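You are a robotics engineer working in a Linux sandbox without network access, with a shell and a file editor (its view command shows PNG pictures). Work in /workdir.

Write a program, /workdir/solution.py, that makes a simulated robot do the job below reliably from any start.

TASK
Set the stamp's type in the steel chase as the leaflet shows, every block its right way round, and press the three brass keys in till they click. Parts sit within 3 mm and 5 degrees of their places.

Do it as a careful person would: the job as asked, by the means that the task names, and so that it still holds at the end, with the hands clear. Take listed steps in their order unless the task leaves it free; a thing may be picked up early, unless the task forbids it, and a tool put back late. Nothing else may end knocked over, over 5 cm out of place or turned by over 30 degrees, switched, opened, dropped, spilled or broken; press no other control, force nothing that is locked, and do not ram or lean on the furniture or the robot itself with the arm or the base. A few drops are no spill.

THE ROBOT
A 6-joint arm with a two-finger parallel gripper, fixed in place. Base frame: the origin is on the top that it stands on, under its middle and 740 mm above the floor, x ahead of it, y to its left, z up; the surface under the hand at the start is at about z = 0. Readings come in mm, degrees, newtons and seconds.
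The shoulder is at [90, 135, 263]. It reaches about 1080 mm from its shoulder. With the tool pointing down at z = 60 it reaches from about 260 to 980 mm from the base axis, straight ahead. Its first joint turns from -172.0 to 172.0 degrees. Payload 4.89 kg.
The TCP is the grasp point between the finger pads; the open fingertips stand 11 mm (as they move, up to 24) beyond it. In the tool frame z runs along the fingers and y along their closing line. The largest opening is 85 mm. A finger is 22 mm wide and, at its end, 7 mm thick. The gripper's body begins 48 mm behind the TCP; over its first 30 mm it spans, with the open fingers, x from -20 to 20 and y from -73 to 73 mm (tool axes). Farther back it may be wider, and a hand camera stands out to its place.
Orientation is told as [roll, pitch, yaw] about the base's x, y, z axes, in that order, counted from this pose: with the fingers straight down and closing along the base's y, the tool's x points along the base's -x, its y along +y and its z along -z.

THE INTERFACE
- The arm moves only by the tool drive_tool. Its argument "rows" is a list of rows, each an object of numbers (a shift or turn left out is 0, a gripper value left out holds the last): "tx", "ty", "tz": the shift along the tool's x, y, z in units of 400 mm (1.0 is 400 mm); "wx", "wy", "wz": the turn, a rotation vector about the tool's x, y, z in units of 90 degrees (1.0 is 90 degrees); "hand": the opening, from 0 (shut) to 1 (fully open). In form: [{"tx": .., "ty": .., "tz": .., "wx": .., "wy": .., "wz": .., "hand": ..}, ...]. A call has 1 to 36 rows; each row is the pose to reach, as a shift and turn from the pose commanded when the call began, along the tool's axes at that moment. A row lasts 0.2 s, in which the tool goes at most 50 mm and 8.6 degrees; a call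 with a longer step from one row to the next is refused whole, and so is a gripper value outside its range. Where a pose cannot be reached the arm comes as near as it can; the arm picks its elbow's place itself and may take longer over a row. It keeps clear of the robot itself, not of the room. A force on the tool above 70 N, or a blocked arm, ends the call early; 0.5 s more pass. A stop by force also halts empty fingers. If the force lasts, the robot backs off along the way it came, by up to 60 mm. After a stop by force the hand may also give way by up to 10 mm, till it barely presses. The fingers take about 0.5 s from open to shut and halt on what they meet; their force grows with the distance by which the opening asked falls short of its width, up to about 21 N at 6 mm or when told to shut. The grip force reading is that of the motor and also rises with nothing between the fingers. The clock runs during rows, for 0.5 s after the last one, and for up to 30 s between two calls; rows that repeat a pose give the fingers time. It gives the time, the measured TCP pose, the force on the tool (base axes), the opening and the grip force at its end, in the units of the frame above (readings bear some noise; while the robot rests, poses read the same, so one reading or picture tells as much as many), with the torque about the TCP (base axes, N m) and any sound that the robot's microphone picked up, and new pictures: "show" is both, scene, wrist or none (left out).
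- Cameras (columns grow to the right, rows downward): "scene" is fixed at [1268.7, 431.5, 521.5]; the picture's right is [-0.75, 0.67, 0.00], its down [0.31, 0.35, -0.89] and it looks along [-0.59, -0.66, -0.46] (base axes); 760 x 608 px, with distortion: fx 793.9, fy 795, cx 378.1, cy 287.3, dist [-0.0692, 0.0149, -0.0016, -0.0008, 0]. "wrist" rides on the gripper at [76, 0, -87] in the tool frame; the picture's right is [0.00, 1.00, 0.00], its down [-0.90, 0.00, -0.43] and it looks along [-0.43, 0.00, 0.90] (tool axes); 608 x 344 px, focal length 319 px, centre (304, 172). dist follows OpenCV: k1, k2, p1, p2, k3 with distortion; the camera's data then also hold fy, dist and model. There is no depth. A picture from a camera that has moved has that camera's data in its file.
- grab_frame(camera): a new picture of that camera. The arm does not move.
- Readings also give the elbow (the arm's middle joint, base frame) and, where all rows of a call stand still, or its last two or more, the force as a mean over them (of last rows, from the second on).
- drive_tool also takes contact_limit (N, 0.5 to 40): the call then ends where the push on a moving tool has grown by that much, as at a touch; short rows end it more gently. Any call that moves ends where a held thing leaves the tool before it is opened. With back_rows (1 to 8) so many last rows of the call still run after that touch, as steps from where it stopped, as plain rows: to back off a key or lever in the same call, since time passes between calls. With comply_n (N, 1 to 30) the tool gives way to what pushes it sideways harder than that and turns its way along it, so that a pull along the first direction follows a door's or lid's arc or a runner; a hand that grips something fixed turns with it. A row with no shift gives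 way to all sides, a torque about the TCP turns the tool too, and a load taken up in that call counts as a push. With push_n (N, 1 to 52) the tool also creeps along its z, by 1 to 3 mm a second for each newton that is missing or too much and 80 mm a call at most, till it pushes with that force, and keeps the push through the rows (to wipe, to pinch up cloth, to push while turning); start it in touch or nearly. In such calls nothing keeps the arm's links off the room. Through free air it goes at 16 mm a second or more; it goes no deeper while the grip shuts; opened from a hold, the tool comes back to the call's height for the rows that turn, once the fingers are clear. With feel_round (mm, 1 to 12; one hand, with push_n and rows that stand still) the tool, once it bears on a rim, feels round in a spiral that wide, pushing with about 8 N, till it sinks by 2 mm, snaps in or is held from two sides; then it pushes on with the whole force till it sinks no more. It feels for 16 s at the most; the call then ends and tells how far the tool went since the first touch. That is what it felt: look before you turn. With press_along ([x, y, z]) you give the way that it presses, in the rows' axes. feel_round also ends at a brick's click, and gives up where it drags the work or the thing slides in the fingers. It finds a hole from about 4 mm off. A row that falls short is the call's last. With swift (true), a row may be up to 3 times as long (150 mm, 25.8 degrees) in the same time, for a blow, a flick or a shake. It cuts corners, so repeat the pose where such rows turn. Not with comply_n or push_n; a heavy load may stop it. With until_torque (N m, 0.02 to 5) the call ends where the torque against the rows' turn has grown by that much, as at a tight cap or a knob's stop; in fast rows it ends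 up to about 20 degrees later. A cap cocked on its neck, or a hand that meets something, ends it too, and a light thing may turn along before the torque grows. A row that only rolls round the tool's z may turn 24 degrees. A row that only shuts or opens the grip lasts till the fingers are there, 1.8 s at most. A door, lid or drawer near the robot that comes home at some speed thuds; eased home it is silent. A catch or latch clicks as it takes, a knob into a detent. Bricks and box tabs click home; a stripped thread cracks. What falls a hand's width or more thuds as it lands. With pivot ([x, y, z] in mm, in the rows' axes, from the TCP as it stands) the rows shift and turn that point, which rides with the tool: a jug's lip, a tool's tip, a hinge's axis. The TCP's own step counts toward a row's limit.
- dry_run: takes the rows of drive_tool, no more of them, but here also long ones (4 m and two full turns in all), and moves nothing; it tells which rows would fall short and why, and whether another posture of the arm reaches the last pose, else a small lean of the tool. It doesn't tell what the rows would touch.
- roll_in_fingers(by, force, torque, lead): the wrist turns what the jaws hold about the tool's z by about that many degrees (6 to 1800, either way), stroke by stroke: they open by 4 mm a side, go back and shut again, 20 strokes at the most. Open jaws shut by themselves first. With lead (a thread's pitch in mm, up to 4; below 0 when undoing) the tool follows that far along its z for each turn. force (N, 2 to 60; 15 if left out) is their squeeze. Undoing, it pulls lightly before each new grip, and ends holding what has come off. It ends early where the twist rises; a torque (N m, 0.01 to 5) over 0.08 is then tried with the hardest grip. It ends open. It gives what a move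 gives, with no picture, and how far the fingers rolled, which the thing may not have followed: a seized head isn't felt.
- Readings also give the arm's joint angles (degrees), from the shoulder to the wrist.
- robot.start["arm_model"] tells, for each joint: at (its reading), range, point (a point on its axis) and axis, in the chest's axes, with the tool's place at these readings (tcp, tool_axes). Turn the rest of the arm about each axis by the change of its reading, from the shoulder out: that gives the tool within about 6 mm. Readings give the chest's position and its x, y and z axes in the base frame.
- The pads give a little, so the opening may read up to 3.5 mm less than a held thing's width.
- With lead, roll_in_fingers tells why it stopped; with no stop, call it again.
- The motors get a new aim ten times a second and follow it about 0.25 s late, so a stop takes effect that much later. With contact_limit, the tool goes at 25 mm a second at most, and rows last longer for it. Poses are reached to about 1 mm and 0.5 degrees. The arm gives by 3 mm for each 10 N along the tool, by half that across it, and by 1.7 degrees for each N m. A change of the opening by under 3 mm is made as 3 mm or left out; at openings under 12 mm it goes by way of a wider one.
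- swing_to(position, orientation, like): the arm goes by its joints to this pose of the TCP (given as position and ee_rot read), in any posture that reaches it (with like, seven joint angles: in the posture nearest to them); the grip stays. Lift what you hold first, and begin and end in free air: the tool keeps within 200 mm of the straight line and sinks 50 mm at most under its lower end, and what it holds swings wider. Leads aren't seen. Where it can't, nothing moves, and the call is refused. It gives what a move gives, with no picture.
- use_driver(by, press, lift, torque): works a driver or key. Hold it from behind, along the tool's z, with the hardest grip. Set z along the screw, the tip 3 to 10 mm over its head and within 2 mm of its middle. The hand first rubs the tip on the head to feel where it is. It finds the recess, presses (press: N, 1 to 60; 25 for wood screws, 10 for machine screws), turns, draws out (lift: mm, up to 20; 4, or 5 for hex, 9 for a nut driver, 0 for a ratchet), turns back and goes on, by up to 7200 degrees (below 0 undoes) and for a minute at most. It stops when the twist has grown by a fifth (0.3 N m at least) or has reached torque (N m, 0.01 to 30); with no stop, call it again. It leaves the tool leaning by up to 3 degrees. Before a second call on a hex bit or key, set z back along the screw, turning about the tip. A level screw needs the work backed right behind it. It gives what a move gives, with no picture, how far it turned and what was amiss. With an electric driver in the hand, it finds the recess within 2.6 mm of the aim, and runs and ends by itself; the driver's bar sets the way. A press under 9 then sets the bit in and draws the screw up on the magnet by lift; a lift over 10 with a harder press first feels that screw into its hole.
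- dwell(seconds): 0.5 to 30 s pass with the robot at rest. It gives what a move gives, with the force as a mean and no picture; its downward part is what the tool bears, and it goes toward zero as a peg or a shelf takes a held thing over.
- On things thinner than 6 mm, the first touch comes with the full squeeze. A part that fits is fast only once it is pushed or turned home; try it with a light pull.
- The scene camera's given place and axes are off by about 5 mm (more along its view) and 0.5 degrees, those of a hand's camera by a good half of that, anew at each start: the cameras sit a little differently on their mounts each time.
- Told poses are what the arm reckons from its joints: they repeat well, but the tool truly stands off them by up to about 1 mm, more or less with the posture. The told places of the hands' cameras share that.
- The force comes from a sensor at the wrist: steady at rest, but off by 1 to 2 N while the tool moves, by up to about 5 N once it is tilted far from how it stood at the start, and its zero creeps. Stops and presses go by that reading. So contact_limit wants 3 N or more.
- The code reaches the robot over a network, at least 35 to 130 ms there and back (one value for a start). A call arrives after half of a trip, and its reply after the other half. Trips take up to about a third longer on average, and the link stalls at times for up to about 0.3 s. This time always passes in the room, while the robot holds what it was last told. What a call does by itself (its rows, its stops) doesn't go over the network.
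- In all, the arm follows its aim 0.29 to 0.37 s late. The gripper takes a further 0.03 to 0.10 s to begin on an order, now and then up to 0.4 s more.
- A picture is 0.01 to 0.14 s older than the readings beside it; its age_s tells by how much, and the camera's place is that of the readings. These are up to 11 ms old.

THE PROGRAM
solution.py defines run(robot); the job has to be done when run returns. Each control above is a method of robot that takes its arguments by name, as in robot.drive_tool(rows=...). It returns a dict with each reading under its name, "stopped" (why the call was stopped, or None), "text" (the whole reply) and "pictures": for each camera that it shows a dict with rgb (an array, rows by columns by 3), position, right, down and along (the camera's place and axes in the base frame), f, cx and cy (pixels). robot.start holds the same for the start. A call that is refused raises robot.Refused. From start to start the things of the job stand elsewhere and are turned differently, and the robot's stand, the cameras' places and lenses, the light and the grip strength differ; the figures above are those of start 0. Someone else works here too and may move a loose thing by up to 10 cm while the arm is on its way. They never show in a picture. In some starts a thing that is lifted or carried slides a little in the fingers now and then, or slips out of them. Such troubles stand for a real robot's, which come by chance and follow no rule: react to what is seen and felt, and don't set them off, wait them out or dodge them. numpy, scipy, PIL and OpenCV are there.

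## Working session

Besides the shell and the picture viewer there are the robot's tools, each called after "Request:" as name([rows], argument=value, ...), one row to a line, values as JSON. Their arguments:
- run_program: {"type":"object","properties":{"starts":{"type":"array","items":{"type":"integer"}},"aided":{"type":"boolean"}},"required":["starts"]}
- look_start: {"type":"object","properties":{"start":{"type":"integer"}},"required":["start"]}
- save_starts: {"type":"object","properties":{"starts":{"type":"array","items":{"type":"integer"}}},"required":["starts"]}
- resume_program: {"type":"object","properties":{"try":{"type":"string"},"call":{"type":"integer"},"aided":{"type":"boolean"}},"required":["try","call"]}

Start 0 reads:
clock: 0.0
position: [601.3, 18.5, 292.6]
ee_rot: [0.0, 0.0, 0.0]
ft_force: [0.0, 0.0, 0.0]
ft_torque: [0.0, 0.0, 0.0]
finger_gap: 85.1
gripper_force: 0.0
joint angles: [-12.4, 8.4, 0.0, 103.9, 112.3, 90.0, -12.3]
elbow: [121.8, -6.0, 682.9]
chest position: [0.0, -0.0, 263.0]
chest axes: [[1.0, 0.0, 0.0], [0.0, 1.0, 0.0], [0.0, 0.0, 1.0]]
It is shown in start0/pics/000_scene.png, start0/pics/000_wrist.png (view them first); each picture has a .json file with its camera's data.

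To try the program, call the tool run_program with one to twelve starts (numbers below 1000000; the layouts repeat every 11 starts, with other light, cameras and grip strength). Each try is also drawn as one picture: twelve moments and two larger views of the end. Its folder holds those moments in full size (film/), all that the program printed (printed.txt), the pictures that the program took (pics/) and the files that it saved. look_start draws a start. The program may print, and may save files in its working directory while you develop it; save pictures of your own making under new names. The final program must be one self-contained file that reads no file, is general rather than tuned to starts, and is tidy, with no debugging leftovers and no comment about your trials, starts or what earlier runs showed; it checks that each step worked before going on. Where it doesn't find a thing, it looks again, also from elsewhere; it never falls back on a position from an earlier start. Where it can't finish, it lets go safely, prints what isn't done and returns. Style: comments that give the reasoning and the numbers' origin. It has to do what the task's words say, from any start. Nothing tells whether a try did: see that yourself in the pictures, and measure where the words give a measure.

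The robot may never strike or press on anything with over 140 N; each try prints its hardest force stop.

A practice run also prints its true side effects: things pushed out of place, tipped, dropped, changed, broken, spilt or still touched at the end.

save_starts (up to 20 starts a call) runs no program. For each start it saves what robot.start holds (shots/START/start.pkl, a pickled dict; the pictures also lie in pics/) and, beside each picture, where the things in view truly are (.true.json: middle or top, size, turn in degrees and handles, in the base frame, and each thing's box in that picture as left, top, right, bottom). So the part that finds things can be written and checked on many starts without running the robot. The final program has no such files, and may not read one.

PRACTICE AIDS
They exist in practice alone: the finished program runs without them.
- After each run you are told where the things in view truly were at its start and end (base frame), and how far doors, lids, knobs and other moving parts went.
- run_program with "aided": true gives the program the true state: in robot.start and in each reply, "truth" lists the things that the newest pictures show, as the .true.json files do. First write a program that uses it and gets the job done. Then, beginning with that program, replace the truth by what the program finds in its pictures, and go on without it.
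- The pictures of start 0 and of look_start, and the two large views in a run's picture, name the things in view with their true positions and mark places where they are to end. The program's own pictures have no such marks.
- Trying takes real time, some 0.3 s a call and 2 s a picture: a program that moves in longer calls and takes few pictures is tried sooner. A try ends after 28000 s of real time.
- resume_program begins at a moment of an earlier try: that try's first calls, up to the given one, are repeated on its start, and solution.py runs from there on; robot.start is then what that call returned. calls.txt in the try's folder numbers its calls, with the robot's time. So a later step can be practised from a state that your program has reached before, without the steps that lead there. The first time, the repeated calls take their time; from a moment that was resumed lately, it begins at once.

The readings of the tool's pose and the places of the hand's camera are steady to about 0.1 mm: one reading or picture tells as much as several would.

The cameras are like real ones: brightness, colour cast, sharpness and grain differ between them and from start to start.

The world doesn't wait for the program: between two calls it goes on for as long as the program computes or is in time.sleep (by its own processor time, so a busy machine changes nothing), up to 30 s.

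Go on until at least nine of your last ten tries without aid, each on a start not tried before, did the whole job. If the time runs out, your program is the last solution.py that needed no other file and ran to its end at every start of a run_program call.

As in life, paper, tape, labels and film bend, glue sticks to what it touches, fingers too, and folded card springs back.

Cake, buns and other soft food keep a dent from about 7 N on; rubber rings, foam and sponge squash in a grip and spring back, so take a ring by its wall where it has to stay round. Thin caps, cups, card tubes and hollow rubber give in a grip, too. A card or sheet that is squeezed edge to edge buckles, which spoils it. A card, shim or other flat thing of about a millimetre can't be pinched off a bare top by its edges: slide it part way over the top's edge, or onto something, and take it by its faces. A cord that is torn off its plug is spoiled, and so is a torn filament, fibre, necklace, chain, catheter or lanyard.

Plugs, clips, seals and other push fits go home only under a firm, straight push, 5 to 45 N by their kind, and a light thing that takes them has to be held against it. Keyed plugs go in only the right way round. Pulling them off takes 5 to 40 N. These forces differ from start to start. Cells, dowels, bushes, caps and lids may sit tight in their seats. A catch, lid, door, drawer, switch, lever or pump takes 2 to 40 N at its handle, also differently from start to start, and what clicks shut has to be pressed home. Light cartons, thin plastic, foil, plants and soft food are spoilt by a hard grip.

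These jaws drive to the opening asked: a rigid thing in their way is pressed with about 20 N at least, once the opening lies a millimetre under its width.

```bash
cd /workdir; ls -laR . | head -50; cat start0/pics/*.json
```

```text
.:
total 16
drwxr-xr-x  4 agent agent 4096 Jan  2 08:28 .
drwxr-xr-x 22 root  root  4096 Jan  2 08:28 ..
drwxr-xr-x  2 agent agent 4096 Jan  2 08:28 pics
drwxr-xr-x  3 agent agent 4096 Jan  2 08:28 start0

./pics:
total 8
drwxr-xr-x 2 agent agent 4096 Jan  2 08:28 .
drwxr-xr-x 4 agent agent 4096 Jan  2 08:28 ..

./start0:
total 12
drwxr-xr-x 3 agent agent 4096 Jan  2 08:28 .
drwxr-xr-x 4 agent agent 4096 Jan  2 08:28 ..
drwxr-xr-x 2 agent agent 4096 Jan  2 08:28 pics

./start0/pics:
total 908
drwxr-xr-x 2 agent agent   4096 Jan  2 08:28 .
drwxr-xr-x 3 agent agent   4096 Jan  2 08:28 ..
-rw-r--r-- 1 agent agent    274 Jan  1  1970 000_scene.json
-rw-r--r-- 1 agent agent 572731 Jan  1  1970 000_scene.png
-rw-r--r-- 1 agent agent    185 Jan  1  1970 000_wrist.json
-rw-r--r-- 1 agent agent 339570 Jan  1  1970 000_wrist.png
{"position": [1268.7, 431.5, 521.5], "right": [-0.7462, 0.6657, 0.0], "down": [0.3087, 0.3461, -0.886], "along": [-0.5898, -0.6611, -0.4637], "f": 793.9, "cx": 378.1, "cy": 287.3, "fy": 795.0, "dist": [-0.0692, 0.0149, -0.0016, -0.0008, 0], "model": "radial", "age_s": 0.02}{"position": [525.2, 18.5, 378.9], "right": [0.0008, 1.0, 0.0], "down": [0.9028, -0.0008, 0.43], "along": [0.43, -0.0003, -0.9028], "f": 318.9, "cx": 304.0, "cy": 172.0, "age_s": 0.022}
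```

View /workdir/start0/pics/000_scene.png

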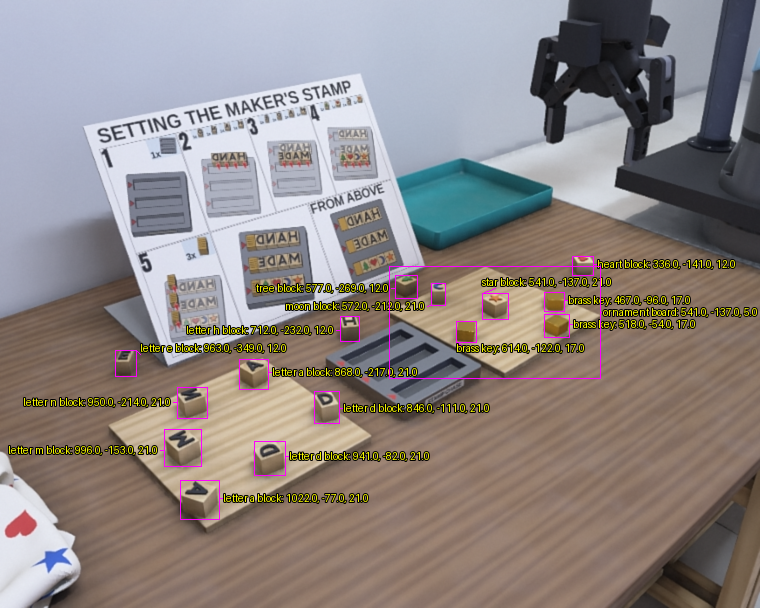

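View /workdir/start0/pics/000_wrist.png

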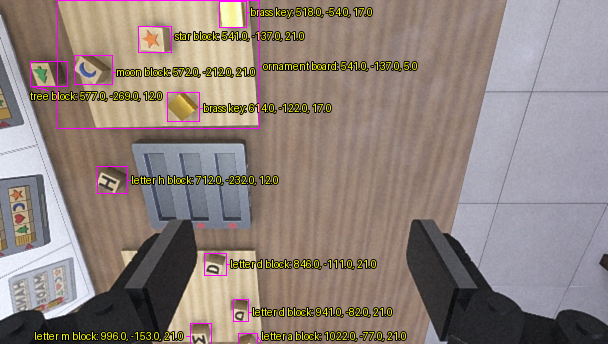

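Request:
save_starts(starts=[0,1,2,3,4,5,6,7,8,9,10])

```text
shots/0: start.pkl, pics/000_scene.true.json, pics/000_wrist.true.json
shots/1: start.pkl, pics/000_scene.true.json, pics/000_wrist.true.json
shots/2: start.pkl, pics/000_scene.true.json, pics/000_wrist.true.json
shots/3: start.pkl, pics/000_scene.true.json, pics/000_wrist.true.json
shots/4: start.pkl, pics/000_scene.true.json, pics/000_wrist.true.json
shots/5: start.pkl, pics/000_scene.true.json, pics/000_wrist.true.json
shots/6: start.pkl, pics/000_scene.true.json, pics/000_wrist.true.json
shots/7: start.pkl, pics/000_scene.true.json, pics/000_wrist.true.json
shots/8: start.pkl, pics/000_scene.true.json, pics/000_wrist.true.json
shots/9: start.pkl, pics/000_scene.true.json, pics/000_wrist.true.json
shots/10: start.pkl, pics/000_scene.true.json, pics/000_wrist.true.json
```

```bash
cd /workdir; nproc; free -g; python3 -c "import cv2, scipy, numpy, PIL; print(cv2.__version__, scipy.__version__, numpy.__version__, PIL.__version__)"; python3 --version; pip list 2>/dev/null; fc-list | head
```

```text
2
               total        used        free      shared  buff/cache   available
Mem:               3           0           3           0           0           3
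Swap:              0           0           0
4.12.0 1.16.1 2.3.5 12.3.0
Python 3.13.15bash: fc-list: command not found
```

```bash
cd /workdir; ls shots/0 shots/0/pics; cat shots/0/pics/000_scene.true.json; echo; cat shots/0/pics/000_wrist.true.json; python3 -c "
import pickle
d=pickle.load(open('shots/0/start.pkl','rb'))
for k,v in d.items():
    if k=='pictures':
        for c,p in v.items(): print(c,{a:(b if a!='rgb' else b.shape) for a,b in p.items()})
    else: print(k,v)
"
```

```text
shots/0:
pics
start.pkl

shots/0/pics:
000_scene.json
000_scene.png
000_scene.true.json
000_wrist.json
000_wrist.png
000_wrist.true.json
{"time_s": 0.0, "things": [{"name": "letter h block", "centre": [712.0, -232.0, 12.0], "size": [21.0, 24.0, 23.0], "yaw": -32.0, "tilt": 0, "foot_top_z": [0.0, 23.0], "box": [340, 316, 359, 341]}, {"name": "letter a block", "centre": [1022.0, -77.0, 21.0], "size": [22.0, 24.0, 23.0], "yaw": 26.0, "tilt": 0, "foot_top_z": [9.0, 32.0], "box": [180, 480, 219, 519]}, {"name": "letter n block", "centre": [950.0, -214.0, 21.0], "size": [20.0, 24.0, 23.0], "yaw": 82.0, "tilt": 0, "foot_top_z": [9.0, 32.0], "box": [177, 387, 207, 418]}, {"name": "letter d block", "centre": [846.0, -111.0, 21.0], "size": [19.0, 24.0, 23.0], "yaw": -19.0, "tilt": 0, "foot_top_z": [9.0, 32.0], "box": [314, 391, 339, 423]}, {"name": "letter m block", "centre": [996.0, -153.0, 21.0], "size": [25.0, 24.0, 23.0], "yaw": -88.0, "tilt": 0, "foot_top_z": [9.0, 32.0], "box": [164, 429, 201, 466]}, {"name": "letter a block", "centre": [868.0, -217.0, 21.0], "size": [22.0, 24.0, 23.0], "yaw": -174.0, "tilt": 0, "foot_top_z": [9.0, 32.0], "box": [239, 359, 268, 389]}, {"name": "letter d block", "centre": [941.0, -82.0, 21.0], "size": [19.0, 24.0, 23.0], "yaw": 78.0, "tilt": 0, "foot_top_z":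 [9.0, 32.0], "box": [254, 441, 285, 475]}, {"name": "letter e block", "centre": [963.0, -349.0, 12.0], "size": [16.0, 24.0, 23.0], "yaw": -40.0, "tilt": 0, "foot_top_z": [0.0, 23.0], "box": [115, 350, 136, 376]}, {"name": "star block", "centre": [541.0, -137.0, 21.0], "size": [23.0, 24.0, 23.0], "yaw": 175.0, "tilt": 0, "foot_top_z": [9.0, 32.0], "box": [482, 293, 508, 319]}, {"name": "moon block", "centre": [572.0, -212.0, 21.0], "size": [18.0, 24.0, 23.0], "yaw": -41.0, "tilt": 0, "foot_top_z": [9.0, 32.0], "box": [431, 283, 445, 305]}, {"name": "heart block", "centre": [336.0, -141.0, 12.0], "size": [21.0, 24.0, 23.0], "yaw": -129.0, "tilt": 0, "foot_top_z": [0.0, 23.0], "box": [572, 256, 593, 275]}, {"name": "tree block", "centre": [577.0, -269.0, 12.0], "size": [20.0, 24.0, 23.0], "yaw": -90.0, "tilt": 0, "foot_top_z": [0.0, 23.0], "box": [395, 275, 417, 298]}, {"name": "brass key", "centre": [614.0, -122.0, 17.0], "size": [16.0, 24.0, 22.0], "yaw": -38.0, "tilt": 90, "foot_top_z": [9.0, 25.0], "box": [456, 321, 476, 342]}, {"name": "brass key", "centre": [518.0, -54.0, 17.0], "size": [16.0, 24.0, 22.0], "yaw": 93.0, "tilt": 90, "foot_top_z": [9.0, 25.0], "box": [544, 314, 569, 337]}, {"name": "brass key", "centre": [467.0, -96.0, 17.0], "size": [16.0, 24.0, 22.0], "yaw": -27.0, "tilt": 90, "foot_top_z": [9.0, 25.0], "box": [544, 292, 564, 311]}, {"name": "ornament board", "centre": [541.0, -137.0, 5.0], "size": [200.0, 200.0, 9.0], "yaw": -179.0, "tilt": 0, "foot_top_z": [0.0, 9.0], "box": [389, 266, 600, 378]}]}
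{"time_s": 0.0, "things": [{"name": "letter h block", "centre": [712.0, -232.0, 12.0], "size": [21.0, 24.0, 23.0], "yaw": -32.0, "tilt": 0, "foot_top_z": [0.0, 23.0], "box": [97, 166, 127, 193]}, {"name": "letter a block", "centre": [1022.0, -77.0, 21.0], "size": [22.0, 24.0, 23.0], "yaw": 26.0, "tilt": 0, "foot_top_z": [9.0, 32.0], "box": [238, 333, 257, 344]}, {"name": "letter n block", "centre": [950.0, -214.0, 21.0], "size": [20.0, 24.0, 23.0], "yaw": 82.0, "tilt": 0, "foot_top_z": [9.0, 32.0]}, {"name": "letter d block", "centre": [846.0, -111.0, 21.0], "size": [19.0, 24.0, 23.0], "yaw": -19.0, "tilt": 0, "foot_top_z": [9.0, 32.0], "box": [204, 253, 226, 275]}, {"name": "letter m block", "centre": [996.0, -153.0, 21.0], "size": [25.0, 24.0, 23.0], "yaw": -88.0, "tilt": 0, "foot_top_z": [9.0, 32.0], "box": [190, 323, 211, 344]}, {"name": "letter a block", "centre": [868.0, -217.0, 21.0], "size": [22.0, 24.0, 23.0], "yaw": -174.0, "tilt": 0, "foot_top_z": [9.0, 32.0]}, {"name": "letter d block", "centre": [941.0, -82.0, 21.0], "size": [19.0, 24.0, 23.0], "yaw": 78.0, "tilt": 0, "foot_top_z": [9.0, 32.0], "box": [233, 299, 248, 321]}, {"name": "letter e block", "centre": [963.0, -349.0, 12.0], "size": [16.0, 24.0, 23.0], "yaw": -40.0, "tilt": 0, "foot_top_z": [0.0, 23.0]}, {"name": "star block", "centre": [541.0, -137.0, 21.0], "size": [23.0, 24.0, 23.0], "yaw": 175.0, "tilt": 0, "foot_top_z": [9.0, 32.0], "box": [138, 26, 171, 52]}, {"name": "moon block", "centre": [572.0, -212.0, 21.0], "size": [18.0, 24.0, 23.0], "yaw": -41.0, "tilt": 0, "foot_top_z": [9.0, 32.0], "box": [74, 55, 112, 84]}, {"name": "heart block", "centre": [336.0, -141.0, 12.0], "size": [21.0, 24.0, 23.0], "yaw": -129.0, "tilt": 0, "foot_top_z": [0.0, 23.0]}, {"name": "tree block", "centre": [577.0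, -269.0, 12.0], "size": [20.0, 24.0, 23.0], "yaw": -90.0, "tilt": 0, "foot_top_z": [0.0, 23.0], "box": [30, 61, 67, 86]}, {"name": "brass key", "centre": [614.0, -122.0, 17.0], "size": [16.0, 24.0, 22.0], "yaw": -38.0, "tilt": 90, "foot_top_z": [9.0, 25.0], "box": [167, 92, 199, 121]}, {"name": "brass key", "centre": [518.0, -54.0, 17.0], "size": [16.0, 24.0, 22.0], "yaw": 93.0, "tilt": 90, "foot_top_z": [9.0, 25.0], "box": [219, 1, 246, 27]}, {"name": "brass key", "centre": [467.0, -96.0, 17.0], "size": [16.0, 24.0, 22.0], "yaw": -27.0, "tilt": 90, "foot_top_z": [9.0, 25.0]}, {"name": "ornament board", "centre": [541.0, -137.0, 5.0], "size": [200.0, 200.0, 9.0], "yaw": -179.0, "tilt": 0, "foot_top_z": [0.0, 9.0], "box": [57, 0, 259, 128]}]}stopped None
text clock: 0.0
position: [601.3, 18.5, 292.6]
ee_rot: [0.0, 0.0, 0.0]
ft_force: [0.0, 0.0, 0.0]
ft_torque: [0.0, 0.0, 0.0]
finger_gap: 85.1
gripper_force: 0.0
joint angles: [-12.4, 8.4, 0.0, 103.9, 112.3, 90.0, -12.3]
elbow: [121.8, -6.0, 682.9]
chest position: [0.0, -0.0, 263.0]
chest axes: [[1.0, 0.0, 0.0], [0.0, 1.0, 0.0], [0.0, 0.0, 1.0]]
clock 0.0
position [601.3, 18.5, 292.6]
ee_rot [0.0, 0.0, 0.0]
ft_force [0.0, 0.0, 0.0]
ft_torque [0.0, 0.0, 0.0]
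finger_gap 85.1
gripper_force 0.0
joint angles [-12.4, 8.4, 0.0, 103.9, 112.3, 90.0, -12.3]
elbow [121.8, -6.0, 682.9]
chest position [0.0, -0.0, 263.0]
chest axes [[1.0, 0.0, 0.0], [0.0, 1.0, 0.0], [0.0, 0.0, 1.0]]
scene {'position': array([1268.7,  431.5,  521.5]), 'right': array([-0.7462,  0.6657,  0.    ]), 'down': array([ 0.3087,  0.3461, -0.886 ]), 'along': array([-0.5898, -0.6611, -0.4637]), 'f': 793.9, 'cx': 378.1, 'cy': 287.3, 'fy': 795.0, 'dist': array([-0.0692,  0.0149, -0.0016, -0.0008,  0.    ]), 'model': 'radial', 'age_s': 0.02, 'rgb': (608, 760, 3)}
wrist {'position': array([525.2,  18.5, 378.9]), 'right': array([8.e-04, 1.e+00, 0.e+00]), 'down': array([ 9.028e-01, -8.000e-04,  4.300e-01]), 'along': array([ 4.300e-01, -3.000e-04, -9.028e-01]), 'f': 318.9, 'cx': 304.0, 'cy': 172.0, 'age_s': 0.022, 'rgb': (344, 608, 3)}
arm_model {'at': [-12.36, 8.4, 0.0, 103.92, 112.33, 90.0, -12.34], 'range': [[-170.0, 170.0], [-95.0, 112.0], [0.0, 0.0], [2.0, 164.0], [-66.0, 273.0], [-170.0, 170.0], [-175.0, 175.0]], 'point': [[60.0, 0.0, 0.0], [89.5, 134.8, 0.0], [89.5, 134.8, 0.0], [122.2, -6.5, 420.5], [476.4, -84.0, 271.6], [503.6, 40.0, 271.6], [601.3, 18.6, 171.6]], 'axis': [[0.0, 0.0, 1.0], [0.214, 0.9768, 0.0], [0.0, 0.0, 0.0], [0.214, 0.9768, 0.0], [-0.214, -0.9768, 0.0], [-0.9768, 0.214, -0.0002], [0.0002, -0.0001, -1.0]], 'slides': [False, False, False, False, False, False, False], 'tcp': [601.3, 18.6, 29.5], 'tool_axes': [[-1.0, 0.0003, -0.0002], [0.0003, 1.0, -0.0001], [0.0002, -0.0001, -1.0]]}
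```

```bash
cd /workdir; mkdir -p v; python3 -c "
import cv2,numpy as np
ims=[cv2.imread(f'shots/{i}/pics/000_scene.png') for i in range(11)]
print([i.shape for i in ims])
ims.append(ims[0]*0)
for k in range(3):
    a=ims[4*k:4*k+4]
    cv2.imwrite(f'v/sc{k}.png',np.vstack([np.hstack(a[:2]),np.hstack(a[2:])]))
ims=[cv2.imread(f'shots/{i}/pics/000_wrist.png') for i in range(11)]
print([i.shape for i in ims])
ims.append(ims[0]*0)
cv2.imwrite('v/wr.png',np.vstack([np.hstack(ims[3*k:3*k+3]) for k in range(4)]))
"
```

```text
[(608, 760, 3), (608, 760, 3), (608, 760, 3), (608, 760, 3), (608, 760, 3), (608, 760, 3), (608, 760, 3), (608, 760, 3), (608, 760, 3), (608, 760, 3), (608, 760, 3)]
[(344, 608, 3), (344, 608, 3), (344, 608, 3), (344, 608, 3), (344, 608, 3), (344, 608, 3), (344, 608, 3), (344, 608, 3), (344, 608, 3), (344, 608, 3), (344, 608, 3)]
```

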